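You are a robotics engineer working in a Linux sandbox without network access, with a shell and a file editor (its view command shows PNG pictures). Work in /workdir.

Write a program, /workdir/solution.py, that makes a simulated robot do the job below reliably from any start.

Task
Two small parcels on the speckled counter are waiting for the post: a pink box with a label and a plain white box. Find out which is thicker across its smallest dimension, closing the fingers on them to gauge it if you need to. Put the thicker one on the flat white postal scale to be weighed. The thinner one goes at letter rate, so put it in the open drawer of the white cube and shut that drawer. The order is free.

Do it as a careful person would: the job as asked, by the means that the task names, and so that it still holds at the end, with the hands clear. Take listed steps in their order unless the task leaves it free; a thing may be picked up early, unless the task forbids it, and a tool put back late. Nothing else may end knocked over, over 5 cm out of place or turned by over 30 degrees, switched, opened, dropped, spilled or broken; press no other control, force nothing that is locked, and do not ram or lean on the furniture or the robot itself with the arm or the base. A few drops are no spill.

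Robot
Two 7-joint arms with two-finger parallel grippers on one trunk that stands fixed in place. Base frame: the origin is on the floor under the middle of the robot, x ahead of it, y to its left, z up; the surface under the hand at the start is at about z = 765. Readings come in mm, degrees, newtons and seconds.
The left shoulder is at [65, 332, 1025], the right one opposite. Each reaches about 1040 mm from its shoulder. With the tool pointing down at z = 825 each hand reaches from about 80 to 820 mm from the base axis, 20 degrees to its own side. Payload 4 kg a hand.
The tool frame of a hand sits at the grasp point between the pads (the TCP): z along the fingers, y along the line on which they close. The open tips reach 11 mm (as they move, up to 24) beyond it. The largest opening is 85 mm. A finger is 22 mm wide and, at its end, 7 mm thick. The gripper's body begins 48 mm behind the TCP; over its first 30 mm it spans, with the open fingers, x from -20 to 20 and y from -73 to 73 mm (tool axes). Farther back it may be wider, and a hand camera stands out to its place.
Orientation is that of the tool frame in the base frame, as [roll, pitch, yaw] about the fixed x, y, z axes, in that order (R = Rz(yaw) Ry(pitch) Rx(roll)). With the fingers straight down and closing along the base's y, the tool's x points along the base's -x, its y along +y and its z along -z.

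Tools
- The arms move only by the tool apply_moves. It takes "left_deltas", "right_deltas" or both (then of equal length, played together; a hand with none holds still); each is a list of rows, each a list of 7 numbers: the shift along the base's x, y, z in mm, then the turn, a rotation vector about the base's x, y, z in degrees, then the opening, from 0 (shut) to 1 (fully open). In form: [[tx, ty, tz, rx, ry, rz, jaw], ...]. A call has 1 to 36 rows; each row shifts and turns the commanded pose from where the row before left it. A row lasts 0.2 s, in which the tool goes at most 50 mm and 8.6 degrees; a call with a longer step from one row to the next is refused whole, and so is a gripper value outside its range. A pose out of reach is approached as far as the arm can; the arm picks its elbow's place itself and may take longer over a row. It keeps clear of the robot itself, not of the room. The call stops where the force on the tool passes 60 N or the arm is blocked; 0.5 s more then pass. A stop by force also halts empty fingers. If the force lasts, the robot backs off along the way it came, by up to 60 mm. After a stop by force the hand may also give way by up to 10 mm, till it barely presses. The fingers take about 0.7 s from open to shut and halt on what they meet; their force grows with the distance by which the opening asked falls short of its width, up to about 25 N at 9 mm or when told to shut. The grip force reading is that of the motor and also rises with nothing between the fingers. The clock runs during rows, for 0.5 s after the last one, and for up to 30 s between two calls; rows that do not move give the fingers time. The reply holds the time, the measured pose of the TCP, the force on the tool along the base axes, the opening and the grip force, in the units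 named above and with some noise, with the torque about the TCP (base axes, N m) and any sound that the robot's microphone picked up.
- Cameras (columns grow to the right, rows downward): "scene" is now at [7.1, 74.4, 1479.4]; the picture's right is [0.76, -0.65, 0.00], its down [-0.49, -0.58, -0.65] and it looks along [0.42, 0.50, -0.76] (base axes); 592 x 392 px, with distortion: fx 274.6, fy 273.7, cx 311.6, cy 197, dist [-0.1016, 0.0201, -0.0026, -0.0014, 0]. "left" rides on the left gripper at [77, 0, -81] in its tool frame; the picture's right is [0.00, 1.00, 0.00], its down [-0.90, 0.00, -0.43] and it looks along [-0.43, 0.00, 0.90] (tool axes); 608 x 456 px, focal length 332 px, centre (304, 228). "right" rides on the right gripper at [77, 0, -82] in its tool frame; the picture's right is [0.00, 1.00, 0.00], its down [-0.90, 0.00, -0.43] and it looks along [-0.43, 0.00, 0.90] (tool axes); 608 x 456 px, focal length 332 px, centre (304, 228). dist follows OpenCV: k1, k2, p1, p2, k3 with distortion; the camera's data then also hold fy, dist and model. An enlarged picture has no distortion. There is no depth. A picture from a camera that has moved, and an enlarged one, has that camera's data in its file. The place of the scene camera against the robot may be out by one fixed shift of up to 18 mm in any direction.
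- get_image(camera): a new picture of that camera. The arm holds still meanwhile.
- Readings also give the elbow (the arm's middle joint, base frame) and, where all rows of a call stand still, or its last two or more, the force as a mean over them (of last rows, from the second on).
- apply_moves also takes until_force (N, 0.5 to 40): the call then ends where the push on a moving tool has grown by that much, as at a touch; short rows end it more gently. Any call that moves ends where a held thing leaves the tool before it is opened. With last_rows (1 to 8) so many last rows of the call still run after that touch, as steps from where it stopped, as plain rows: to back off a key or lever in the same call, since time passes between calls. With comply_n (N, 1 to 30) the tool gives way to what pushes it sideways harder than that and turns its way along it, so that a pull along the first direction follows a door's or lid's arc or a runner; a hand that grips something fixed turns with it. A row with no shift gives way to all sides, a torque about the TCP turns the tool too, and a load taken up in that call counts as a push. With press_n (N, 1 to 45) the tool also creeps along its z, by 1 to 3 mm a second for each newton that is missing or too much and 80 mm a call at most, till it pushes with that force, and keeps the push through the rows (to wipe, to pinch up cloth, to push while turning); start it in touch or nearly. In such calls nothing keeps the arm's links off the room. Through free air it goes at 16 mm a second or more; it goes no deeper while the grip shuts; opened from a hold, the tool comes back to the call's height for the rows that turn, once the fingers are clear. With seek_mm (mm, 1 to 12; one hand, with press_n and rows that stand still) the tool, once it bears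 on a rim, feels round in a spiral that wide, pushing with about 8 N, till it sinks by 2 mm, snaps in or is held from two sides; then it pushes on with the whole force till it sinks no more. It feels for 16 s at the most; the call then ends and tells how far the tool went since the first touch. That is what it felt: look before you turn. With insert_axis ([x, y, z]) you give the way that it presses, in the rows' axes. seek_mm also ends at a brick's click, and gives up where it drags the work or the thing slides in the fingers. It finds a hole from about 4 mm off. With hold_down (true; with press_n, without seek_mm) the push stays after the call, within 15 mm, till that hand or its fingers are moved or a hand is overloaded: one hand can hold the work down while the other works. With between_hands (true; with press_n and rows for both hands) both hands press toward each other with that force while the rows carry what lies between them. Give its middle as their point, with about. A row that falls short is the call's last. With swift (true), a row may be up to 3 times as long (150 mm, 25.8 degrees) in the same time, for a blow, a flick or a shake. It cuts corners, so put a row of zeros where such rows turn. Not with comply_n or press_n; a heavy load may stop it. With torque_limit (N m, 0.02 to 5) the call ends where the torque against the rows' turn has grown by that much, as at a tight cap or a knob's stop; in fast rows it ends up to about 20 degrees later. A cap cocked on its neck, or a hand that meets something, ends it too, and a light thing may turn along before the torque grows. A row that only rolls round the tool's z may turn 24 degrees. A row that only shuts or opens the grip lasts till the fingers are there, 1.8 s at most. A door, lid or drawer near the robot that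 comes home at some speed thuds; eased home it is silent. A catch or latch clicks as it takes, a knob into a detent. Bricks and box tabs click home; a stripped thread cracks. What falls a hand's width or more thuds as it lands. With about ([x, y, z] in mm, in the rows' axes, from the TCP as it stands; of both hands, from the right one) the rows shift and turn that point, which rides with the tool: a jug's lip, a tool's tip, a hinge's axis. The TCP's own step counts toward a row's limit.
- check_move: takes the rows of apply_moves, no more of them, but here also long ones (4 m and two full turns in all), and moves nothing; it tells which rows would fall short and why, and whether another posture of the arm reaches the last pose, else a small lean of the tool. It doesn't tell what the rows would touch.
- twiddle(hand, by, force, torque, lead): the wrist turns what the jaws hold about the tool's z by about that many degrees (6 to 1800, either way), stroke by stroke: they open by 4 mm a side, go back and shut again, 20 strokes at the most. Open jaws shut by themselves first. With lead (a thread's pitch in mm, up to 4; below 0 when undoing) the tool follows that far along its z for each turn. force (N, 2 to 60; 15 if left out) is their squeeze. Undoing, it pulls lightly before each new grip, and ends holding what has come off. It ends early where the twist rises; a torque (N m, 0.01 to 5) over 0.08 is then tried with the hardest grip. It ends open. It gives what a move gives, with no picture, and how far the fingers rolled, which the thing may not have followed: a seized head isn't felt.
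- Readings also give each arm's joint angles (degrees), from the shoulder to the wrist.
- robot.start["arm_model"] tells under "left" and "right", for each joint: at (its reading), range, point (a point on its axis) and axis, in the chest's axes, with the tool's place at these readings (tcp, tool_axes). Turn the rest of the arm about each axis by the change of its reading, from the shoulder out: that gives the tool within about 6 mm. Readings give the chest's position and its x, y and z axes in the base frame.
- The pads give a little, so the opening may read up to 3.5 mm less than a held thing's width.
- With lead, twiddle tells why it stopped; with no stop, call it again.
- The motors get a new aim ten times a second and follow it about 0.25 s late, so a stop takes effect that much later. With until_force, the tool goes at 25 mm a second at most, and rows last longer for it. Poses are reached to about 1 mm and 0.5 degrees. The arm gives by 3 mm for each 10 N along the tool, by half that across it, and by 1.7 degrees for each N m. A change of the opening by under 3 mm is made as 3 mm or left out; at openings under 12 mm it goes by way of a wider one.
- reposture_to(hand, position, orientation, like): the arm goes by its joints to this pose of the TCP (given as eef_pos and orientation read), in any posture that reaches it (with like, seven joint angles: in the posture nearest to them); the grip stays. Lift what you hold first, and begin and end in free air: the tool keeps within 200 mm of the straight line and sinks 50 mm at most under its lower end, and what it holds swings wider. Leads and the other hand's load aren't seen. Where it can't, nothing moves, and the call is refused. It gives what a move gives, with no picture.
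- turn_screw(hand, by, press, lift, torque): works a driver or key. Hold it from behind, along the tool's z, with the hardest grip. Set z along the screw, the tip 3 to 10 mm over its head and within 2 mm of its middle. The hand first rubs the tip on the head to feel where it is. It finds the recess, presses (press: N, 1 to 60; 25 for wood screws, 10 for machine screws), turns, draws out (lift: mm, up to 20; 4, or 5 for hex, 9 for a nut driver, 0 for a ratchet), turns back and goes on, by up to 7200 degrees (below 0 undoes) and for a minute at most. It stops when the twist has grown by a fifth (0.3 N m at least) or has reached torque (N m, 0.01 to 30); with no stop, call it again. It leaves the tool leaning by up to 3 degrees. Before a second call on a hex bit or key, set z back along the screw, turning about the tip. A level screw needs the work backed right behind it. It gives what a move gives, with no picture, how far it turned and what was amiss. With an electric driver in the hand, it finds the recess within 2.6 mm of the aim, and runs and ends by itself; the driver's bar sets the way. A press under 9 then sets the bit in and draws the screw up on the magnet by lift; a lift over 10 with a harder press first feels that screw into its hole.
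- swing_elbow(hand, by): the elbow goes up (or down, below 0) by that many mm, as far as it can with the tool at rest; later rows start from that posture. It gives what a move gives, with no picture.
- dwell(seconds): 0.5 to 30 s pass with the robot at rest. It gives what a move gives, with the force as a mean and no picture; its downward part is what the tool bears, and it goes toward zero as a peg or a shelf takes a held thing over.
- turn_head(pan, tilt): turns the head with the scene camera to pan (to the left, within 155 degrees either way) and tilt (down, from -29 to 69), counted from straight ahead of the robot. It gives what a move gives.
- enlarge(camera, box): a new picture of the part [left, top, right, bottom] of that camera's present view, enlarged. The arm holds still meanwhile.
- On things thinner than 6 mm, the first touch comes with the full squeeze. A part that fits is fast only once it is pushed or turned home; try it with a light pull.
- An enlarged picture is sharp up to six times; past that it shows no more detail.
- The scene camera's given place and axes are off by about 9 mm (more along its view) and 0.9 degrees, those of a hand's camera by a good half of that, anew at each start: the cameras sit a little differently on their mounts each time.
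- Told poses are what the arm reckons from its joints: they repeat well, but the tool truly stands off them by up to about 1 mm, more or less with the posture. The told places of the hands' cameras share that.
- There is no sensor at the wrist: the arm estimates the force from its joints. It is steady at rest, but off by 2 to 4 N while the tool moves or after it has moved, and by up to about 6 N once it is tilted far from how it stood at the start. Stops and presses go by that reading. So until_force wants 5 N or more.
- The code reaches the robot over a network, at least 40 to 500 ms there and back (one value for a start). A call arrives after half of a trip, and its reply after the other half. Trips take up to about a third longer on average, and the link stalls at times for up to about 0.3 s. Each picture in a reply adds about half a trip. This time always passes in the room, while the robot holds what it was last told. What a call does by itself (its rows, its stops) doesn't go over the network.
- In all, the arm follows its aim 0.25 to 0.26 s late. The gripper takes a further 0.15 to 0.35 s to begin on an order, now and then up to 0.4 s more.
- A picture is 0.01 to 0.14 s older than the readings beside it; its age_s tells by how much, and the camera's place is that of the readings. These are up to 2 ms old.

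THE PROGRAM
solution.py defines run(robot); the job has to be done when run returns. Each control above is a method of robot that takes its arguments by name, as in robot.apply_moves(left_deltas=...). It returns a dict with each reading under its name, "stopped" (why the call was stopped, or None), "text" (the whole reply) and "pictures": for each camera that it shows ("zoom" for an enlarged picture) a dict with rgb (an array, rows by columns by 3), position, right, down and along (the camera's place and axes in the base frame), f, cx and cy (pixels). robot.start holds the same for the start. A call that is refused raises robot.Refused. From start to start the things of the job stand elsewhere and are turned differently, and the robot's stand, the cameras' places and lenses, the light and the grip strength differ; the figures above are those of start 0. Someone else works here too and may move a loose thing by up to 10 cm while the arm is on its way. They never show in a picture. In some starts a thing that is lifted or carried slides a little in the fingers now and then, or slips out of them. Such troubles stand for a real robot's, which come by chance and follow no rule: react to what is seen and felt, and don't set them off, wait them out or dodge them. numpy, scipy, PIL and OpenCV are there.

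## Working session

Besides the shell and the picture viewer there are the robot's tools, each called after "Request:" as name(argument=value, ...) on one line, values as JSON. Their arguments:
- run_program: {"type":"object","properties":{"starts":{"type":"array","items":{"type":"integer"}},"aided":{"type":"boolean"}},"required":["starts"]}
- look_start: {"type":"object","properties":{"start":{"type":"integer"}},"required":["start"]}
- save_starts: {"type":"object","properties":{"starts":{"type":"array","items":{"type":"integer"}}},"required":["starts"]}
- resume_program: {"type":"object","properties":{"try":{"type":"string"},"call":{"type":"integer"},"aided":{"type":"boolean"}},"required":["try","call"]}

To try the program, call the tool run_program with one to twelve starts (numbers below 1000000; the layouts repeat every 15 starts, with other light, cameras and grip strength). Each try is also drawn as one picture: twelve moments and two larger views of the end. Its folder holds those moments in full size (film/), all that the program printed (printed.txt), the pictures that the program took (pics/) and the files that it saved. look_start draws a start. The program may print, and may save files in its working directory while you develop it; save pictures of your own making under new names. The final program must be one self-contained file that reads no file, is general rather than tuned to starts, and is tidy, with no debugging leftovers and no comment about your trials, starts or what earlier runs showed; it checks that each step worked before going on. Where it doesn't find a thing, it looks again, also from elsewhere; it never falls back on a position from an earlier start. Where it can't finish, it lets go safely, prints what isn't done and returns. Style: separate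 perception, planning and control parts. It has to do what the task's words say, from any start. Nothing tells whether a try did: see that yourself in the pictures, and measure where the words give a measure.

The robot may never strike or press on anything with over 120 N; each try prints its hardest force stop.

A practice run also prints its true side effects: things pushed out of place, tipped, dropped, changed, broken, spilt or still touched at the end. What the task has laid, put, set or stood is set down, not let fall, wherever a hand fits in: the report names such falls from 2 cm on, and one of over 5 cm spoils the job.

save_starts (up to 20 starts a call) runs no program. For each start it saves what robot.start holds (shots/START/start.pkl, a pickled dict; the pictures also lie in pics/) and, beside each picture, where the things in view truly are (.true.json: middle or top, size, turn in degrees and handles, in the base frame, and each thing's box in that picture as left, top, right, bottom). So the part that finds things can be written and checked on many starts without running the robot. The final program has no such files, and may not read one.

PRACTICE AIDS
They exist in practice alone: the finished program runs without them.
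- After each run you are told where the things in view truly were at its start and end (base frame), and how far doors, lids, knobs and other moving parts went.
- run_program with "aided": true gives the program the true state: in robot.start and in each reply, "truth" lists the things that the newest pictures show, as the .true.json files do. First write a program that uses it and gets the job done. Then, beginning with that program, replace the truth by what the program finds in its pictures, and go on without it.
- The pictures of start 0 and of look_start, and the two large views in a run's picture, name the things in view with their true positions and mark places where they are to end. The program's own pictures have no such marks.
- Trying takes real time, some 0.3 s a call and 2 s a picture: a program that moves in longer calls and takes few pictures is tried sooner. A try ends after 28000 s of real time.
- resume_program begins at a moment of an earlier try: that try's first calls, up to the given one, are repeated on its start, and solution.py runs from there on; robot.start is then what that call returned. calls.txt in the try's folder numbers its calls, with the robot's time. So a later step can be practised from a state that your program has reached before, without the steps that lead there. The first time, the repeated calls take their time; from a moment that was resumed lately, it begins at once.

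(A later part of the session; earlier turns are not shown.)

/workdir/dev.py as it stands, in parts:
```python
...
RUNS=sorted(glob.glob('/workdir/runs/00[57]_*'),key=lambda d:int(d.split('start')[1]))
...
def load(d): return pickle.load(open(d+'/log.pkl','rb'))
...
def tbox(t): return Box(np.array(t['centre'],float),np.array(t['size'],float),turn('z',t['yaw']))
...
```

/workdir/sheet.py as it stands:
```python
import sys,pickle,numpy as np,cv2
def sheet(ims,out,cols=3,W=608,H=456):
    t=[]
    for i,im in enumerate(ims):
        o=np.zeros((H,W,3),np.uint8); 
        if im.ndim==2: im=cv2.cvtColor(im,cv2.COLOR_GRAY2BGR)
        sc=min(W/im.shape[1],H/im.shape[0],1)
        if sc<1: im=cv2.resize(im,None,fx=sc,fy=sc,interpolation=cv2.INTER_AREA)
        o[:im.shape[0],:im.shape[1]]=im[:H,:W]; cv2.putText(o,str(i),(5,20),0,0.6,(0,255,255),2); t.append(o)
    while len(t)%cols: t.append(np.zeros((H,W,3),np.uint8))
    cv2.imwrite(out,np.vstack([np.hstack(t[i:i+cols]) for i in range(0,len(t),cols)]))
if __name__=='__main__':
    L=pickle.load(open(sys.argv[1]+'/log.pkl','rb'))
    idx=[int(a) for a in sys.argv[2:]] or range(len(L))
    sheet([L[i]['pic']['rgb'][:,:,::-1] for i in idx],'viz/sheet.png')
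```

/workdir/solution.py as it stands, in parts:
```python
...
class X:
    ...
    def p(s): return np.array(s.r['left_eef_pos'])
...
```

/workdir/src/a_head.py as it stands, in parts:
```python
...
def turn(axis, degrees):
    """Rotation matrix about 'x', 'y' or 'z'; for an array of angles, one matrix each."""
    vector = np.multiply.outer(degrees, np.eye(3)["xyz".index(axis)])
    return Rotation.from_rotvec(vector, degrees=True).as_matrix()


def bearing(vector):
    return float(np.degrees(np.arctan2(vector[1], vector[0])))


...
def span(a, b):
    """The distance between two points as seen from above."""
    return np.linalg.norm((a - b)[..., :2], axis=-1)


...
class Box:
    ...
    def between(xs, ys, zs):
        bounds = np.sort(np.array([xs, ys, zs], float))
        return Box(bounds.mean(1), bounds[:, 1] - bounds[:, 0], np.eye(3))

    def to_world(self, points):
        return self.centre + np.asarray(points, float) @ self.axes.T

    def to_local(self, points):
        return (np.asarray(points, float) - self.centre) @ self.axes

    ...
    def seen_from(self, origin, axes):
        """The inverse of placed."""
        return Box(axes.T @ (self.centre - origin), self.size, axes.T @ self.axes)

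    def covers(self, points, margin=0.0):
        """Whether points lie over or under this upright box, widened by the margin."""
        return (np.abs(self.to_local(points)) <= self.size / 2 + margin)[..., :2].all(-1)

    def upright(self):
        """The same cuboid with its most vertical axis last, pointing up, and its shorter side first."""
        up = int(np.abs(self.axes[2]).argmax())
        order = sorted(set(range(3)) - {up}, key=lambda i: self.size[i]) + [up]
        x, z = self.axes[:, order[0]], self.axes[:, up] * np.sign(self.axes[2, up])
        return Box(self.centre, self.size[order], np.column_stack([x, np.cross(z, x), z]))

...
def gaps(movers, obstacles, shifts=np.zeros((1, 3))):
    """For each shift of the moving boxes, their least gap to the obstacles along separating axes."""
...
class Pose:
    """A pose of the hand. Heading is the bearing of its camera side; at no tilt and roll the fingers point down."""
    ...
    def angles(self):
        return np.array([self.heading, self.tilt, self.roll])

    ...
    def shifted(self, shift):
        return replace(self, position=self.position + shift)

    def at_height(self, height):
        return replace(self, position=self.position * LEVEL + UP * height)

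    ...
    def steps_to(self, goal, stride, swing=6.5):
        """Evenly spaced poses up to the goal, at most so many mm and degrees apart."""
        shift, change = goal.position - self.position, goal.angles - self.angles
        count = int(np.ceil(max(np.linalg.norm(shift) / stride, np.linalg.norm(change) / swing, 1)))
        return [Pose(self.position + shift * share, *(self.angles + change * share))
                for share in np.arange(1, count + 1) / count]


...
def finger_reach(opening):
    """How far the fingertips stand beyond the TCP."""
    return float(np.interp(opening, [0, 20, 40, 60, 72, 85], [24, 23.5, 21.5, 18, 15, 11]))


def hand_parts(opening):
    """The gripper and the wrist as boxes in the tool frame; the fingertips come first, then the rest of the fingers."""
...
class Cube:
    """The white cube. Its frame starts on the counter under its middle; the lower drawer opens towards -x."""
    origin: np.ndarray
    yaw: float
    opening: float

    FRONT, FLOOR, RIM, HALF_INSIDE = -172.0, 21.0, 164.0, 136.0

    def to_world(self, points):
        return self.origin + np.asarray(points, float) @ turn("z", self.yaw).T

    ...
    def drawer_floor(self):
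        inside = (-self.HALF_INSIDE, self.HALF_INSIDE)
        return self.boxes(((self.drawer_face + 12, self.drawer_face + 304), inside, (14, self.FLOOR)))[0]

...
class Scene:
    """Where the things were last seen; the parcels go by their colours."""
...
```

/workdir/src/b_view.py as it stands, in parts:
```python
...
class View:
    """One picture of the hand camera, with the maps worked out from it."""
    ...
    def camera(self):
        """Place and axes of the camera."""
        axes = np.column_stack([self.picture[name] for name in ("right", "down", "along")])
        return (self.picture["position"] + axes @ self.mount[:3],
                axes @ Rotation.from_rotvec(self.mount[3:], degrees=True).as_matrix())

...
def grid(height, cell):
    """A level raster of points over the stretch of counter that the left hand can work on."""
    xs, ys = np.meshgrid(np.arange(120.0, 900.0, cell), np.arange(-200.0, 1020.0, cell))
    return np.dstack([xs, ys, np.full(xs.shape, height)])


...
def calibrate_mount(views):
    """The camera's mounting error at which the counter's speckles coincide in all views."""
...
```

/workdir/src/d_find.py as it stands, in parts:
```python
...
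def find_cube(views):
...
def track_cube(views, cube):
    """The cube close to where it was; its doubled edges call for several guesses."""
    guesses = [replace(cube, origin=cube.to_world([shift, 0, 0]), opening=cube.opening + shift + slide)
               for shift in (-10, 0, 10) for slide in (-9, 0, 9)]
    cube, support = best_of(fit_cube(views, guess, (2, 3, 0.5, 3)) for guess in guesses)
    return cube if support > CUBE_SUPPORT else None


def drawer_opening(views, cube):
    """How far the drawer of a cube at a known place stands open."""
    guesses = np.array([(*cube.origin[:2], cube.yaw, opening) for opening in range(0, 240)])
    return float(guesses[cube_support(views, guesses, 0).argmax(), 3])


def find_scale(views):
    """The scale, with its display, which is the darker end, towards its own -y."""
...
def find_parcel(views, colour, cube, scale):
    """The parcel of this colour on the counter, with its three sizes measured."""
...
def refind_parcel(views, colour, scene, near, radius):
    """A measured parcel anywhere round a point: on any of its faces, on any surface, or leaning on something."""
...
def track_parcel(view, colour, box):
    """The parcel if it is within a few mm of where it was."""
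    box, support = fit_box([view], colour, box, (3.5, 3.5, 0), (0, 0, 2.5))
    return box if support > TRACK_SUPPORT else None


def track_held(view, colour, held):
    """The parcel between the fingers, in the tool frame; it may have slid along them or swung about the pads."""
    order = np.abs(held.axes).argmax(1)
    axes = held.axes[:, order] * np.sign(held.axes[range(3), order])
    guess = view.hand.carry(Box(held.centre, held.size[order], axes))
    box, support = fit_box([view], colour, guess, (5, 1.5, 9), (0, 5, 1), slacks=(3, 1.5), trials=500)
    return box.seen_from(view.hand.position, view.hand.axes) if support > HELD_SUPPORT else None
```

```bash
cd /workdir && cat > src/e_plan.py <<'E'


# ======================================================================================================================
# Planning: hand poses and the ways between them. Each function returns None where it finds no room.
# ======================================================================================================================

LEAST_ROOM = 3.0
AMPLE_ROOM = 14.0
GRASP_DEPTH = 16.0  # of the TCP under a parcel's top
CARRY_GAP = 40.0    # over the scale's top: more than a parcel can slide in the fingers and still be held
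DRAW_BACK = 60.0

HOME = Pose(np.array([400.0, 380.0, 1100.0]), 90)
HOME_POSTURE = [-8, 5, 0, 90, 0, 85, -82]
RIGHT_HAND_REST = np.array([330.0, -400.0, 1120.0])
SURVEY = [Pose(np.array(position, float), *angles) for position, angles in [
    ((380, 450, 1100), (90, 0)), ((330, 180, 1100), (90, 0)), ((620, 130, 1100), (0, 0)), ((640, 420, 1100), (0, 12)),
    ((560, 60, 1100), (-90, 0)), ((500, 330, 1100), (-90, 0)), ((300, 450, 1080), (-90, -15))]]


def survey_poses(attempt):
    """Views over the whole counter from where nothing stands in the way; each further attempt looks from elsewhere."""
    shift = [(0, 0, 0), (60, -70, -50), (-50, -30, -70)][attempt % 3]
    return [replace(pose.shifted(shift), heading=pose.heading * (1 - 0.2 * (attempt % 3))) for pose in SURVEY]


def room_at(pose, parts, obstacles, shifts=np.zeros((1, 3))):
    """The least gap between the obstacles and boxes that ride with the hand, for each shift of the hand."""
    return gaps([pose.carry(part) for part in parts], obstacles, shifts)


def room_along(poses, parts, obstacles):
    return min(room_at(pose, parts, obstacles)[0]
               for start, goal in zip(poses, poses[1:]) for pose in start.steps_to(goal, 15, 10))


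def close_views(scene, point):
    """Three poses that look down on a point of the counter from different sides."""
    poses = []
    for heading in (80, 0, -80):
        pose = Pose(point * LEVEL + turn("z", heading) @ [30, 0, 0] + UP * TRAVEL_HEIGHT, heading)
        pose = replace(pose, position=np.clip(pose.position, [260, -100, 0], [760, scene.cube.origin[1] - 200, 2000]))
        while room_at(pose, hand_parts(MAX_OPENING), scene.obstacles())[0] < 25:
            pose = pose.shifted([0, -10, 0])
        poses.append(pose)
    return poses


def drawer_views(cube):
    """Three poses over the open drawer that between them see all of its floor."""
    across = cube.drawer_middle - 30
    return [Pose(cube.to_world([across, side, TRAVEL_HEIGHT - COUNTER_HEIGHT]), cube.yaw + 90, tilt)
            for side, tilt in ((-110, 12), (-55, 8), (10, 0))]


def side_view(cube):
    """A pose from which the drawer's side shows, however far it is open."""
    return Pose(cube.to_world([-290, -215, 265]), cube.yaw - 90, -5)


def plan_route(start, goal, parts, obstacles):
    """The shortest way with at most one corner that leaves ample room, or as much as its ends have."""
    needed = min(AMPLE_ROOM, *(room_at(pose, parts, obstacles)[0] - 1 for pose in (start, goal)))
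    if needed < 1:
        return None
    height = max(start.position[2], goal.position[2])
    corners = [np.array([x, y, height]) for x in range(280, 700, 50) for y in range(-50, 700, 50)]
    corners.sort(key=lambda corner: span(corner, start.position) + span(corner, goal.position))
    routes = itertools.chain([[goal]], ([replace(end, position=corner), goal]
                                        for corner in corners for end in (goal, start)))
    return next((route for route in routes if all(pose.twist < MAX_TWIST for pose in route[:-1])
                 and room_along([start] + route, parts, obstacles) >= needed), None)


def plan_exit(pose, parts, obstacles, height):
    """The way back along the fingers and up to a height, swerving where that gives more room; and its room."""
    drawn = -pose.axes[:, 2] * np.clip((height - pose.position[2]) / -pose.axes[2, 2], 0, DRAW_BACK)
    rise = max(height - pose.position[2] - drawn[2], 0)

    def way(swerve, begin, end):
        return np.array([0 * UP, drawn, drawn + UP * min(begin, rise),
                         drawn + swerve + UP * min(end, rise), drawn + swerve + UP * rise])

    def room(ways):
        shares = np.linspace(0, 1, 5)[:, None]
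        shifts = ways[:, :-1, None] * (1 - shares) + ways[:, 1:, None] * shares
        return room_at(pose, parts, obstacles, shifts.reshape(-1, 3)).reshape(len(ways), -1)

    ways = way(0 * UP, 0, 0)[None]
    if room(ways)[0, 5:].min() < AMPLE_ROOM and rise > 0:
        swerves = sorted(itertools.product(range(-36, 37, 12), range(-36, 37, 12), [0]), key=np.linalg.norm)
        ways = np.array([way(np.array(swerve), *ramp) for swerve in swerves for ramp in ((0, 45), (20, 55), (0, 90))])
    rooms = np.minimum(room(ways), AMPLE_ROOM)
    best = np.argmax(np.round(rooms[:, 5:].min(1) + rooms.mean(1), 1))
    corners = [shift for shift, last in zip(ways[best][1:], ways[best]) if np.linalg.norm(shift - last) > 1]
    return [pose.shifted(shift) for shift in corners], float(rooms[best].min())


@dataclass(frozen=True)
class Reach:
    """A pose among the things, with the way out from it; the way in is the same backwards."""
    pose: Pose
    opening: float
    way_out: list
    room: float


def best_reach(options, parts_for, obstacles, height):
    """Of options (cost, pose, opening), the cheapest once a lack of room is added to the cost."""
    def total(cost, room):
        return cost + 2 * max(AMPLE_ROOM - room, 0)

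    placed = [(total(cost, room), cost, pose, opening) for cost, pose, opening in options if pose.twist < MAX_TWIST
              for room in room_at(pose, parts_for(opening), obstacles) if room >= LEAST_ROOM]
    best, lowest = None, np.inf
    for bound, cost, pose, opening in sorted(placed, key=lambda option: option[0])[:25]:
        if bound >= lowest:
            break
        way_out, room = plan_exit(pose, parts_for(opening), obstacles, height)
        if room >= LEAST_ROOM and total(cost, room) < lowest:
            best, lowest = Reach(pose, opening, way_out, room), total(cost, room)
    return best


def grasp_options(box):
    """Grasps from above across each side that fits between the fingers, upright or leaning, central or not."""
    for across, side, lean, share in itertools.product((0, 1), (1, -1), (0, 15, -15, 30, -30), (0, 0.25, -0.25)):
        width, length, height = box.size[across], box.size[1 - across], box.size[2]
        if width > MAX_OPENING - 10:
            continue
        closing, down = side * box.axes[:, across], -box.axes[:, 2]
        along = np.cross(closing, down)
        tips = finger_reach(width) * np.cos(np.radians(lean)) + 11 * abs(np.sin(np.radians(lean)))
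        depth = min(GRASP_DEPTH, height - tips - 3.5)
        pose = Pose.of(box.centre + share * length * along + (depth - height / 2) * down,
                       np.column_stack([along, closing, down]) @ turn("y", lean))
        cost = 0.4 * abs(lean) + 0.3 * abs(share * length) + 0.02 * pose.twist
        for opening in {min(width + spare, MAX_OPENING) for spare in (36, 22, 13)}:
            yield cost - 0.01 * opening, pose, opening


def plan_grasp(scene, colour):
    box = scene.parcels[colour]
    return best_reach(grasp_options(box), hand_parts, scene.obstacles(colour, box.bottom) + [box], TRAVEL_HEIGHT)


def hover_over(grasp, box):
    """The pose on the way in at which the fingertips are still just clear of the parcel's top."""
    tips = np.concatenate([grasp.pose.carry(part).corners for part in hand_parts(grasp.opening)[:2]])
    sunk = box.size[2] / 2 - box.to_local(tips)[:, 2].min()
    return grasp.pose.shifted(-grasp.pose.axes[:, 2] * min(sunk + 18, DRAW_BACK))


@dataclass(frozen=True)
class Place:
    """Somewhere to set a parcel down."""
    name: str
    surface: Box
    spots: list       # points for the parcel's middle, each with its cost
    headings: list    # of the hand, each with its cost
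    rim: float        # the height at which the parcel's foot comes in over the place
    way_in: np.ndarray = None  # from over the surface's middle to where the parcel waits before it comes in

    def bears(self, box):
        return (self.surface.covers(box.corners, 4).all() and abs(box.bottom - self.surface.top) < 8 and box.tilt < 6)


def on_the_scale(scene):
    """The parcel comes in over the front edge, long side first: it is least likely to topple should it slip there."""
    pan, facing = scene.pan, scene.scale.axes[:, 0] * np.sign(scene.scale.axes[0, 0])
    headings = [(0, bearing(facing)), (10, bearing(facing) + 90), (10, bearing(facing) - 90)]
    return Place("on the scale", pan, [(0, pan.centre), (8, pan.centre - UP * 0 + [0, -15, 0])], headings,
                 pan.top + CARRY_GAP, -facing * (SCALE_SIZE[0] / 2 + 65))


def in_the_drawer(scene):
    cube = scene.cube
    spots = [(0.2 * abs(x) + 0.05 * abs(y + 25), cube.to_world([cube.drawer_middle + x, y, 0]))
             for x in (0, -7, -14) for y in (-25, -55, 5, 35)]
    return Place("in the drawer", cube.drawer_floor, spots, [(0, cube.yaw + 90), (10, cube.yaw)],
                 COUNTER_HEIGHT + cube.RIM + 40, cube.to_world([0, -265, 0]) - cube.origin)


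def on_the_counter(scene, near):
    """Any free spot of the counter in front of the robot, the nearer the better."""
    surface = Box.between((290, 640), (150, scene.cube.origin[1] - 260), (COUNTER_HEIGHT - 10, COUNTER_HEIGHT))
    points = grid(COUNTER_HEIGHT, 40).reshape(-1, 3)
    free = surface.covers(points, -30) & ~np.any([box.covers(points, 90) for box in scene.obstacles()], 0)
    spots = [(0.05 * span(point, near), point) for point in points[free]]
    return Place("on the counter", surface, spots, [(0, 0), (0, 90), (2, -90)], scene.scale.top + CARRY_GAP)


def plan_release(scene, colour, place, held, hand):
    """Where the hand stands when the parcel it holds rests level on the place."""
    def options():
        standing = hand.carry(held).upright()
        relative = standing.axes.T @ hand.axes
        width = np.abs(held.axes[1]) @ held.size
        for (spot_cost, spot), (heading_cost, heading) in itertools.product(place.spots, place.headings):
            axes = turn("z", heading - bearing(relative[:, 0])) @ relative
            middle = spot * LEVEL + UP * (place.surface.top + standing.size[2] / 2)
            yield spot_cost + heading_cost, Pose.of(middle - axes @ held.centre, axes), min(width + 13, MAX_OPENING)

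    lift = hand.position[2] - hand.carry(held).bottom
    return best_reach(options(), lambda opening: hand_parts(opening) + [held],
                      scene.obstacles(colour, place.surface.top), place.rim + lift)


def plan_carry(scene, colour, held, start, goal):
    """A low way for a held parcel, if it can be had one from which it would fall on nothing but the counter."""
    parts, obstacles = hand_parts(np.abs(held.axes[1]) @ held.size) + [held], scene.obstacles(colour)
    fallen = replace(held, centre=held.centre - start.axes[2] * (start.carry(held).bottom - COUNTER_HEIGHT))
    route = plan_route(start, goal, parts + [fallen], obstacles) or plan_route(start, goal, parts, obstacles)
    if route is None:
        high = [pose.at_height(TRAVEL_HEIGHT + 20) for pose in (start, goal)]
        over = plan_route(*high, parts, obstacles)
        route = over and [high[0]] + over + [goal]
    return route


def plan_push(cube):
    """For shutting the drawer with closed fingertips beside its handle: the way there, and the pose when it is home."""
    tilt = 55
    tips = finger_reach(0) * np.sin(np.radians(tilt)) + 11 * np.cos(np.radians(tilt))
    before = cube.drawer_face - tips - 20
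    way = [Pose(cube.to_world([before, -70, height]), cube.yaw, tilt) for height in (TRAVEL_HEIGHT - COUNTER_HEIGHT, 120)]
    return way, replace(way[-1], position=cube.to_world([cube.FRONT - tips, -70, 120]))
E
cat > src/f_ctl.py <<'E'


# ======================================================================================================================
# Control: the robot's calls
# ======================================================================================================================

MAX_ROWS = 36
FAST, CAREFUL, SLOW, CREEP = 36.0, 16.0, 5.0, 2.0  # mm a row
SQUEEZE = 3.2  # mm by which the opening asked falls short of a parcel's width: firm, yet light for a carton


class Setback(Exception):
    """A step did not work out; it may when it is tried afresh."""


class Arm:
    """The left arm with its gripper and camera."""

    def __init__(self, robot):
        self.robot, self.reading = robot, robot.start
        self.opening, self.holding = MAX_OPENING, False
        self.mount = np.zeros(6)

    @property
    def pose(self):
        axes = Rotation.from_euler("xyz", self.reading["left_orientation"], degrees=True).as_matrix()
        return Pose.of(self.reading["left_eef_pos"], axes)

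    @property
    def width(self):
        return self.reading["left_gripper_width"]

    @property
    def grip_force(self):
        return self.reading["left_gripper_force"]

    @property
    def force(self):
        return np.array(self.reading["left_contact_force"])

    def get_ready(self):
        """Takes the right hand out of the way and the left one home, with its elbow up and its wrist unwound."""
        rows = 14
        left = [*(HOME.position - self.pose.position), 0, 0, (HOME.heading - self.pose.heading - 90) % 360 - 270]
        right = [*(RIGHT_HAND_REST - self.reading["right_eef_pos"]), 0, 0, -70]
        self.reading = self.robot.apply_moves(left_deltas=[[*(np.array(left) / rows).tolist(), 1]] * rows,
                                              right_deltas=[[*(np.array(right) / rows).tolist(), 1]] * rows)
        self.reading = self.robot.reposture_to(hand="left", position=HOME.position.tolist(),
                                               orientation=[180, 0, HOME.heading], like=HOME_POSTURE)

    def look(self):
        picture = self.robot.get_image(camera="left")["pictures"]["left"]
        return View(picture, self.pose, self.width, self.mount)

    def move(self, poses, stride=FAST, until_force=None):
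        """Goes through the poses in straight lines. Tells whether it ended early at a touch of that force."""
        track = [self.pose]
        for pose in poses:
            track += track[-1].steps_to(pose, stride)
        rows = [[*(b.position - a.position).tolist(),
                 *Rotation.from_matrix(b.axes @ a.axes.T).as_rotvec(degrees=True).tolist(), self.opening / MAX_OPENING]
                for a, b in zip(track, track[1:])]
        guard = {"until_force": until_force} if until_force else {}
        for first in range(0, len(rows), MAX_ROWS):
            self.reading = self.robot.apply_moves(left_deltas=rows[first:first + MAX_ROWS], **guard)
            stopped = self.reading["stopped"] or ""
            if self.holding and (self.grip_force < 1.5 or "left the tool" in stopped):
                self.holding = False
                raise Setback("it slipped out of the fingers")
            if until_force and "as much as was asked" in stopped:
                return True
            if stopped:
                raise Setback(f"the arm {stopped}")
        if np.linalg.norm(self.pose.position - track[-1].position) > 10:
            raise Setback("the arm fell short of its aim")
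        return False

    def feel_along(self, poses, stride=SLOW):
        """A guarded move through what should be free air."""
        if self.move(poses, stride, until_force=8):
            raise Setback("the hand touched something on its way")

    def set_opening(self, opening):
        self.opening, self.holding = float(np.clip(opening, 0, MAX_OPENING)), False
        self.reading = self.robot.apply_moves(left_deltas=[[0, 0, 0, 0, 0, 0, self.opening / MAX_OPENING]])

    def gauge(self, expected):
        """Closes the fingers in small steps till they bear on something about this wide, and tells its width."""
        for opening in np.arange(min(expected + 6, self.opening - 3.3), expected - 8, -3.3):
            self.set_opening(opening)
            if self.grip_force > 1.5:
                return self.width + 0.25 * (self.width - self.opening)
        raise Setback("the fingers closed on nothing")

    def grip(self, expected):
        width = self.gauge(expected)
        if abs(width - self.opening - SQUEEZE) > 0.7:
            self.set_opening(width + 3.5)
            self.set_opening(width - SQUEEZE)
        if self.grip_force < 3:
            raise Setback("the fingers did not take hold")
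        self.holding = True
E
cat > src/g_job.py <<'E'


# ======================================================================================================================
# The job
# ======================================================================================================================

ATTEMPTS = 12
SURVEYS = 3


class CannotFinish(Exception):
    """A part of the job is beyond further tries."""


class Job:
    def __init__(self, robot):
        self.arm = Arm(robot)
        self.scene = None
        self.held = None  # the parcel in the fingers, in the tool frame

    # Getting about and looking

    def travel(self, goal, opening=MAX_OPENING):
        """Takes the empty hand from one pose in free air to another."""
        route = plan_route(self.arm.pose, goal, hand_parts(max(opening, self.arm.opening)), self.scene.obstacles())
        if route is None:
            raise Setback("there is no free way for the hand")
        self.arm.opening = opening
        self.arm.move(route)

    def rise(self):
        """Draws the empty hand out from among the things."""
        if self.arm.pose.position[2] < TRAVEL_HEIGHT - 10:
            way_out, _ = plan_exit(self.arm.pose, hand_parts(self.arm.opening), self.scene.obstacles(), TRAVEL_HEIGHT)
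            self.arm.move(way_out, CAREFUL)

    def views_from(self, poses):
        views = []
        for pose in poses:
            self.travel(pose)
            views.append(self.arm.look())
        return views

    def survey(self):
        """Calibrates the camera and finds the four things, looking again from elsewhere while one is missing."""
        for attempt in range(SURVEYS):
            views = []
            for pose in survey_poses(attempt):
                self.arm.move([pose])
                views.append(self.arm.look())
            self.arm.mount = calibrate_mount(views)
            views = [replace(view, mount=self.arm.mount) for view in views]
            found = {"cube": find_cube(views), "scale": find_scale(views)}
            if None not in found.values():
                found |= {colour: find_parcel(views, colour, found["cube"], found["scale"])
                          for colour in ("pink", "white")}
            missing = [name for name, thing in found.items() if thing is None]
            if not missing:
                self.scene = Scene(found.pop("cube"), found.pop("scale"), found)
                return
            print(f"Not seen yet: {', '.join(missing)}.")
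        raise CannotFinish(f"not found: {', '.join(missing)}")

    def relocate(self, colour, near):
        """Looks for a parcel round a point, then in the drawer, then all over the counter."""
        cube = self.scene.cube
        searches = [(close_views(self.scene, near), near, 220)]
        if cube.opening > 100:
            inside = (drawer_views(cube), cube.to_world([cube.drawer_middle, 0, 0]), 200)
            searches.insert(0 if cube.drawer_floor.covers(near, 10) else 1, inside)
        searches += [(survey_poses(attempt), HOME.position, 600) for attempt in range(SURVEYS)]
        for poses, middle, radius in searches:
            box = refind_parcel(self.views_from(poses), colour, self.scene, middle, radius)
            if box is not None:
                self.scene.parcels[colour] = box
                return
        raise CannotFinish(f"the {colour} parcel is nowhere to be seen")

    def check_held(self, colour):
        view = self.arm.look()
        self.held = track_held(view, colour, self.held) or self.held
        return view

    # Handling a parcel

    def enclose(self, colour):
        """Puts the open fingers round a parcel, after a last look from just above it."""
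        grasp = plan_grasp(self.scene, colour)
        if grasp is None:
            raise Setback("there is no room for the fingers round it")
        box = self.scene.parcels[colour]
        self.travel(grasp.way_out[-1], grasp.opening)
        self.arm.move(grasp.way_out[-2::-1] + [hover_over(grasp, box)], CAREFUL)
        seen = track_parcel(self.arm.look(), colour, box)
        if seen is None or span(seen.centre, box.centre) > 5:
            raise Setback("it is not where it was")
        self.scene.parcels[colour] = seen
        self.arm.feel_along([grasp.pose.shifted(seen.centre - box.centre)])
        return np.abs(grasp.pose.axes[:, 1] @ seen.axes) @ seen.size

    def pick_up(self, colour):
        self.arm.grip(self.enclose(colour))
        hand, box = self.arm.pose, self.scene.parcels[colour]
        held = box.seen_from(hand.position, hand.axes)
        self.held = replace(held, centre=held.centre * [1, 0, 1])
        lift = max(self.scene.scale.top + CARRY_GAP - box.bottom, 25)
        self.arm.move([hand.shifted(hand.axes[:, 2] * lift / hand.axes[2, 2])], CAREFUL)

    def plan_release(self, colour, place):
        release = plan_release(self.scene, colour, place, self.held, self.arm.pose)
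        if release is None:
            raise Setback(f"held like this, it cannot be set down {place.name}")
        return release

    def carry(self, colour, goal):
        route = plan_carry(self.scene, colour, self.held, self.arm.pose, goal)
        if route is None:
            raise Setback("there is no free way to carry it")
        self.arm.move(route, CAREFUL)

    def bring(self, colour, place):
        """Carries the held parcel over a place, low for as long as can be. Returns how to set it down."""
        self.check_held(colour)
        release = self.plan_release(colour, place)
        if place.surface.covers(self.arm.pose.carry(self.held).centre) and place.way_in is not None:
            low = release.pose.at_height(self.arm.pose.position[2])
            parts = hand_parts(self.arm.width) + [self.held]
            if room_along([self.arm.pose, low], parts, self.scene.obstacles(colour)) >= LEAST_ROOM:
                self.arm.feel_along([low])
                return replace(release, way_out=[low])
            way_out, _ = plan_exit(self.arm.pose, parts, self.scene.obstacles(colour), release.way_out[-1].position[2])
            self.arm.feel_along(way_out)
        elif place.way_in is not None:
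            waiting = release.way_out[-1].shifted(place.way_in)
            self.carry(colour, waiting.shifted(UP * (self.scene.scale.top + CARRY_GAP - place.rim)))
            self.check_held(colour)
            release = self.plan_release(colour, place)
            self.arm.move([self.arm.pose.at_height(release.way_out[-1].position[2])], CAREFUL)
        self.carry(colour, release.way_out[-1])
        return release

    def set_down(self, colour, place, release):
        """Lowers the held parcel till it rests, lets go and draws the hand out."""
        above = release.pose.shifted(-release.pose.axes[:, 2] * 18)
        self.arm.move(release.way_out[-2::-1] + [above], SLOW, until_force=8)
        self.check_held(colour)
        for _ in range(3):
            gap = self.arm.pose.carry(self.held).bottom - place.surface.top
            if gap > 45:
                raise Setback("the hand touched something on its way")
            self.arm.move([self.arm.pose.shifted(-UP * (max(gap, 0) + 10))], CREEP, until_force=6)
            resting = self.arm.pose.carry(self.held)
            if resting.bottom - place.surface.top < 6:
                break
        else:
            raise Setback("it does not come down on the surface")
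        self.arm.set_opening(release.opening)
        resting = resting.upright()
        self.scene.parcels[colour] = Box(resting.centre * LEVEL + UP * (place.surface.top + resting.size[2] / 2),
                                         resting.size, turn("z", resting.yaw))
        self.rise()

    def confirm(self, colour, place):
        """Whether the parcel is seen to rest on the place."""
        box = self.scene.parcels[colour]
        seen = track_parcel(self.arm.look(), colour, box)
        if seen is None:
            self.relocate(colour, box.centre)
        else:
            self.scene.parcels[colour] = seen
        return place.bears(self.scene.parcels[colour])

    def let_go(self, colour):
        """Frees the hand after a setback; what it still holds is set down on the counter."""
        if self.arm.holding:
            try:
                place = on_the_counter(self.scene, self.arm.pose.position)
                if self.scene.cube.drawer_floor.covers(self.arm.pose.position, 10):
                    parts = hand_parts(self.arm.width) + [self.held]
                    self.arm.move(plan_exit(self.arm.pose, parts, self.scene.obstacles(colour), TRAVEL_HEIGHT)[0], SLOW)
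                self.set_down(colour, place, self.bring(colour, place))
            except Setback:
                if self.arm.holding:
                    self.arm.move([self.arm.pose.at_height(COUNTER_HEIGHT)], SLOW, until_force=6)
        self.arm.set_opening(max(self.arm.opening, min(self.arm.width + 16, MAX_OPENING)))
        self.rise()

    def deliver(self, colour, place_in):
        """Moves a parcel to its place, beginning afresh after each setback."""
        for _ in range(ATTEMPTS):
            self.held = None
            try:
                self.pick_up(colour)
                place = place_in(self.scene)
                self.set_down(colour, place, self.bring(colour, place))
                if self.confirm(colour, place):
                    print(f"The {colour} parcel is {place.name}.")
                    return
                print(f"The {colour} parcel does not lie well {place.name}.")
            except Setback as setback:
                print(f"Setback with the {colour} parcel: {setback}.")
                if self.held is not None:
                    self.scene.parcels[colour] = self.arm.pose.carry(self.held)
                self.let_go(colour)
                self.relocate(colour, self.scene.parcels[colour].centre)
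        raise CannotFinish("it did not work in any of the tries")

    # The drawer

    def shut_drawer(self):
        for _ in range(3):
            cube = self.scene.cube
            way, home = plan_push(cube)
            inward = turn("z", cube.yaw)[:, 0]
            self.travel(way[0], opening=0)
            self.arm.move(way[1:], CAREFUL)
            while self.arm.move([home.shifted(-12 * inward)], SLOW, until_force=14):
                if -self.arm.force @ inward > 32:
                    break
            else:
                self.arm.move([home.shifted(8 * inward)], 1, until_force=7)
            self.arm.move([self.arm.pose.shifted(-70 * inward), self.arm.pose.shifted(-110 * inward + 110 * UP)])
            opening = drawer_opening(self.views_from([side_view(cube)]), cube)
            self.scene.cube = replace(cube, opening=opening)
            if opening < 6:
                print("The drawer is shut.")
                return
        raise CannotFinish(f"the drawer stays open by {opening:.0f} mm")

    # The steps

    def compare(self):
        """The colours of the thinner and the thicker parcel."""
        thickness = {colour: box.size.min() for colour, box in self.scene.parcels.items()}
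        print("Thickness: " + ", ".join(f"{colour} {value:.0f} mm" for colour, value in thickness.items()) + ".")
        return sorted(thickness, key=thickness.get)

    def post(self, colour):
        self.scene.cube = track_cube(self.views_from([side_view(self.scene.cube)]), self.scene.cube) or self.scene.cube
        self.deliver(colour, in_the_drawer)
        self.shut_drawer()

    def weigh(self, colour):
        self.deliver(colour, on_the_scale)


def run(robot):
    job = Job(robot)
    job.arm.get_ready()
    job.survey()
    thin, thick = job.compare()
    grasp = plan_grasp(job.scene, thin)
    steps = [(job.post, thin), (job.weigh, thick)]
    if grasp is None or grasp.room < 10 or abs(grasp.pose.tilt) > 5:
        steps.reverse()
    for step, colour in steps:
        step(colour)
    job.travel(HOME)
E
cat > src/z_dev.py <<'E'


# ---- dev logging only ----
import pickle, time, traceback, builtins
_out = open('out.txt', 'w', buffering=1)
_LOG = []
def _d(*a): builtins.print(*a, file=_out)
def print(*a): builtins.print(*a); _d('##', *a)
np.set_printoptions(precision=1, suppress=True, linewidth=200)
def _fmt(x):
    if isinstance(x, Box): return f'Box({x.centre} {x.size} yaw={x.yaw:.0f} tilt={x.tilt:.0f})'
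    if isinstance(x, Pose): return f'Pose({x.position} {x.angles})'
    if isinstance(x, Reach): return f'Reach({_fmt(x.pose)} open={x.opening:.0f} room={x.room:.1f} out={[p.position.round().tolist() for p in x.way_out]})'
    if isinstance(x, Cube): return f'Cube({x.origin} {x.yaw:.1f} {x.opening:.0f})'
    if isinstance(x, list): return '[' + ', '.join(map(_fmt, x)) + ']'
    return str(x)
_last = {}
def _trace(name):
    f = globals()[name]
    def g(*a, **k):
        t = time.process_time(); r = f(*a, **k)
        if name in ('fit_box',): _last['s'] = r[1]; return r
        _d(f'  {name} -> {_fmt(r)} t={time.process_time()-t:.1f}', f"s={_last.get('s',0):.2f}" if name.startswith('track') else '')
        if name.startswith(('track_p', 'track_h', 'track_s', 'refind')) and _LOG:
            b = r if r is None or name != 'track_held' else a[0].hand.carry(r)
            _LOG[-1].setdefault('fits', []).append((name, None if b is None else (b.centre, b.size, b.axes), _last.get('s')))
        return r
    globals()[name] = g
for _n in 'fit_box calibrate_mount find_cube find_scale find_parcel refind_parcel track_parcel track_held track_scale drawer_opening plan_grasp plan_release plan_carry plan_drag'.split():
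    if _n in globals(): _trace(_n)
class _Spy:
    def __init__(s, robot): s.r = robot; s.start = robot.start; s.Refused = robot.Refused; s.state = robot.start; s.n = 0
    def __getattr__(s, name):
        f = getattr(s.r, name)
        def g(**k):
            r = f(**k); s.n += 1
            if name == 'get_image':
                who = traceback.extract_stack()[-3].name
                _LOG.append(dict(tag=who, cam='left', pic=r['pictures']['left'], truth=r.get('truth'), state={k: v for k, v in s.state.items() if k not in ('pictures', 'truth')}))
                _d(f'{s.n} pic {len(_LOG)-1} {who}')
            else:
                s.state = r
                who = '/'.join(fr.name for fr in traceback.extract_stack()[-4:-1])
                extra = {k: v for k, v in r.items() if k not in s.start and 'joints allow' not in k and k != 'truth' and 'mean force' not in k and not k.startswith('stopped')}
                _d(s.n, who, r['time_s'], r['left_eef_pos'], np.round(r['left_orientation']), 'q', np.round(r['left_joint angles']).astype(int), 'F', r['left_contact_force'], 'w', r['left_gripper_width'], r['left_gripper_force'], (r['stopped'] or '')[:70], extra or '')
            return r
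        return g
_run = run
def run(robot):
    try: _run(_Spy(robot))
    except Exception:
        _d(traceback.format_exc()); raise
    finally: pickle.dump(_LOG, open('log.pkl', 'wb'))
E
cat > build.sh <<'E'
#!/bin/bash
cd /workdir
if [ "$1" = final ]; then cat src/[a-y]_*.py > solution.py; else cat src/[a-z]_*.py $1 > solution.py; fi
python3 -c "import ast;ast.parse(open('solution.py').read())" && wc -l solution.py
E
chmod +x build.sh; ./build.sh
cat > t14.py <<'E'
from dev import *
for d in RUNS:
    L=load(d); K=L[7]['known']; c=np.array(K['white cube lower drawer']['centre'])
    cube=Cube(np.array([c[0]+232,c[1],765.]),0,200); s=tbox(K['postal scale']); s=Box(s.centre-[0,0,.5],SCALE_SIZE,s.axes)
    sc=Scene(cube,s,{'pink':tbox(L[6]['known']['clip box']),'white':tbox(L[6]['known']['tag pack'])})
    out=[]
    for col,pl in(('pink',in_the_drawer),('white',on_the_scale)):
        t=time.time(); g=plan_grasp(sc,col); t1=time.time()
        held=sc.parcels[col].seen_from(g.pose.position,g.pose.axes); place=pl(sc)
        st=g.pose.shifted([0,0,57]); r=plan_release(sc,col,place,held,st); t2=time.time()
        w=r.way_out[-1].shifted(place.way_in).shifted(UP*(sc.scale.top+CARRY_GAP-place.rim))
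        rt=plan_carry(sc,col,held,st,w)
        out.append(f'{col} z={g.pose.position[2]:.0f} {g.pose.angles.round()} op={g.opening:.0f} room={g.room:.0f} rel={(r.pose.position-(cube.origin if col=="pink" else s.centre)).round()} room={r.room:.0f} n={len(r.way_out)} route={len(rt)} t={t1-t:.1f},{t2-t1:.1f},{time.time()-t2:.1f}')
    print(d[-7:],*out,sep=' | ')
g=plan_grasp(sc,'pink'); held=sc.parcels['pink'].seen_from(g.pose.position,g.pose.axes)
print([(p.position-cube.origin).round() for p in plan_release(sc,'pink',in_the_drawer(sc),held,g.pose).way_out])
print([room_at(p,hand_parts(85),sc.obstacles()) for p in drawer_views(cube)+[side_view(cube)]], [room_at(p,hand_parts(0),sc.obstacles()) for p in plan_push(cube)[0]])
E
python3 t14.py
```

```text
1336 solution.py
_start0 | pink z=786 [26. -0.  0.] op=85 room=12 rel=[-266.  -55.   42.] room=12 n=3 route=1 t=0.0,1.2,0.0 | white z=849 [32. -0.  0.] op=85 room=14 rel=[ 0. 18. 94.] room=14 n=1 route=1 t=0.1,0.0,7.3
_start1 | pink z=786 [27. -0.  0.] op=85 room=12 rel=[-266.  -55.   42.] room=12 n=3 route=1 t=0.0,1.0,0.0 | white z=849 [ 3. -0.  0.] op=85 room=14 rel=[ 0. 18. 94.] room=14 n=1 route=2 t=0.1,0.0,0.5
_start2 | pink z=786 [-25.  -0.   0.] op=85 room=12 rel=[-266.  -55.   42.] room=12 n=3 route=1 t=0.1,0.4,0.0 | white z=849 [34. -0.  0.] op=85 room=14 rel=[ 0. 18. 94.] room=14 n=1 route=1 t=0.1,0.0,0.0
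_start3 | pink z=786 [115.  -0.   0.] op=85 room=13 rel=[-266.  -55.   42.] room=12 n=3 route=1 t=0.1,0.4,0.0 | white z=849 [-5. -0.  0.] op=85 room=14 rel=[ 0. 18. 94.] room=14 n=1 route=1 t=0.0,0.0,0.0
_start4 | pink z=786 [-38.  -0.   0.] op=85 room=13 rel=[-266.  -55.   42.] room=12 n=3 route=1 t=0.1,0.4,0.0 | white z=849 [-23.  -0.   0.] op=85 room=14 rel=[ 0. 18. 94.] room=14 n=1 route=1 t=0.0,0.0,0.0
_start5 | pink z=786 [-17.  -0.   0.] op=85 room=12 rel=[-266.  -55.   42.] room=12 n=3 route=1 t=0.0,0.5,0.0 | white z=849 [27. -0.  0.] op=85 room=14 rel=[ 0. 18. 94.] room=14 n=1 route=1 t=0.1,0.0,0.0
_start6 | pink z=786 [13. -0.  0.] op=85 room=13 rel=[-266.  -55.   42.] room=12 n=3 route=1 t=0.0,0.9,0.0 | white z=849 [-13.  -0.   0.] op=85 room=14 rel=[ 0. 18. 94.] room=14 n=1 route=1 t=0.0,0.0,0.0
_start7 | pink z=786 [ 2. -0.  0.] op=82 room=11 rel=[-266.  -55.   42.] room=12 n=3 route=1 t=0.3,0.4,0.0 | white z=849 [-5. -0.  0.] op=85 room=14 rel=[ 0. 18. 94.] room=14 n=1 route=2 t=0.0,0.0,0.3
_start8 | pink z=786 [40. -0.  0.] op=85 room=13 rel=[-266.  -55.   42.] room=12 n=3 route=1 t=0.0,0.4,0.0 | white z=849 [-32.  -0.   0.] op=85 room=14 rel=[ 0. 18. 94.] room=14 n=1 route=1 t=0.0,0.0,0.0
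_start9 | pink z=786 [-32.  -0.   0.] op=85 room=12 rel=[-266.  -55.   42.] room=12 n=3 route=1 t=0.1,0.7,0.0 | white z=849 [10. -0.  0.] op=85 room=14 rel=[ 0. 18. 94.] room=14 n=1 route=1 t=0.0,0.0,0.0
start10 | pink z=786 [160.  -0.   0.] op=85 room=12 rel=[-266.  -55.   42.] room=12 n=3 route=1 t=0.1,0.6,0.0 | white z=849 [-77.  -0.   0.] op=85 room=14 rel=[ 0. 18. 94.] room=14 n=1 route=1 t=0.1,0.0,0.0
start11 | pink z=786 [-47.  -0.   0.] op=85 room=12 rel=[-266.  -55.   42.] room=12 n=3 route=1 t=0.1,0.5,0.0 | white z=849 [-11.  -0.   0.] op=85 room=14 rel=[ 0. 18. 94.] room=14 n=1 route=1 t=0.0,0.0,0.0
start12 | pink z=786 [-33.  -0.   0.] op=85 room=12 rel=[-266.  -55.   42.] room=12 n=3 route=1 t=0.1,0.5,0.0 | white z=849 [-54.  -0.   0.] op=85 room=14 rel=[ 0. 18. 94.] room=14 n=1 route=1 t=0.0,0.0,0.0
start13 | pink z=786 [47. -0.  0.] op=85 room=12 rel=[-266.  -55.   42.] room=12 n=3 route=1 t=0.1,0.5,0.0 | white z=849 [50. -0.  0.] op=85 room=14 rel=[ 0. 18. 94.] room=14 n=1 route=1 t=0.1,0.0,0.0
start14 | pink z=786 [29. -0.  0.] op=85 room=13 rel=[-266.  -55.   42.] room=12 n=3 route=1 t=0.1,0.4,0.0 | white z=849 [-40.  -0.   0.] op=85 room=14 rel=[ 0. 18. 94.] room=14 n=1 route=1 t=0.0,0.0,0.0
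[array([-266.,  -55.,  102.]), array([-266.,  -79.,  192.]), array([-266.,  -79.,  226.])]
[array([39.]), array([18.5]), array([9.]), array([33.])] [array([53.8]), array([20.])]
```

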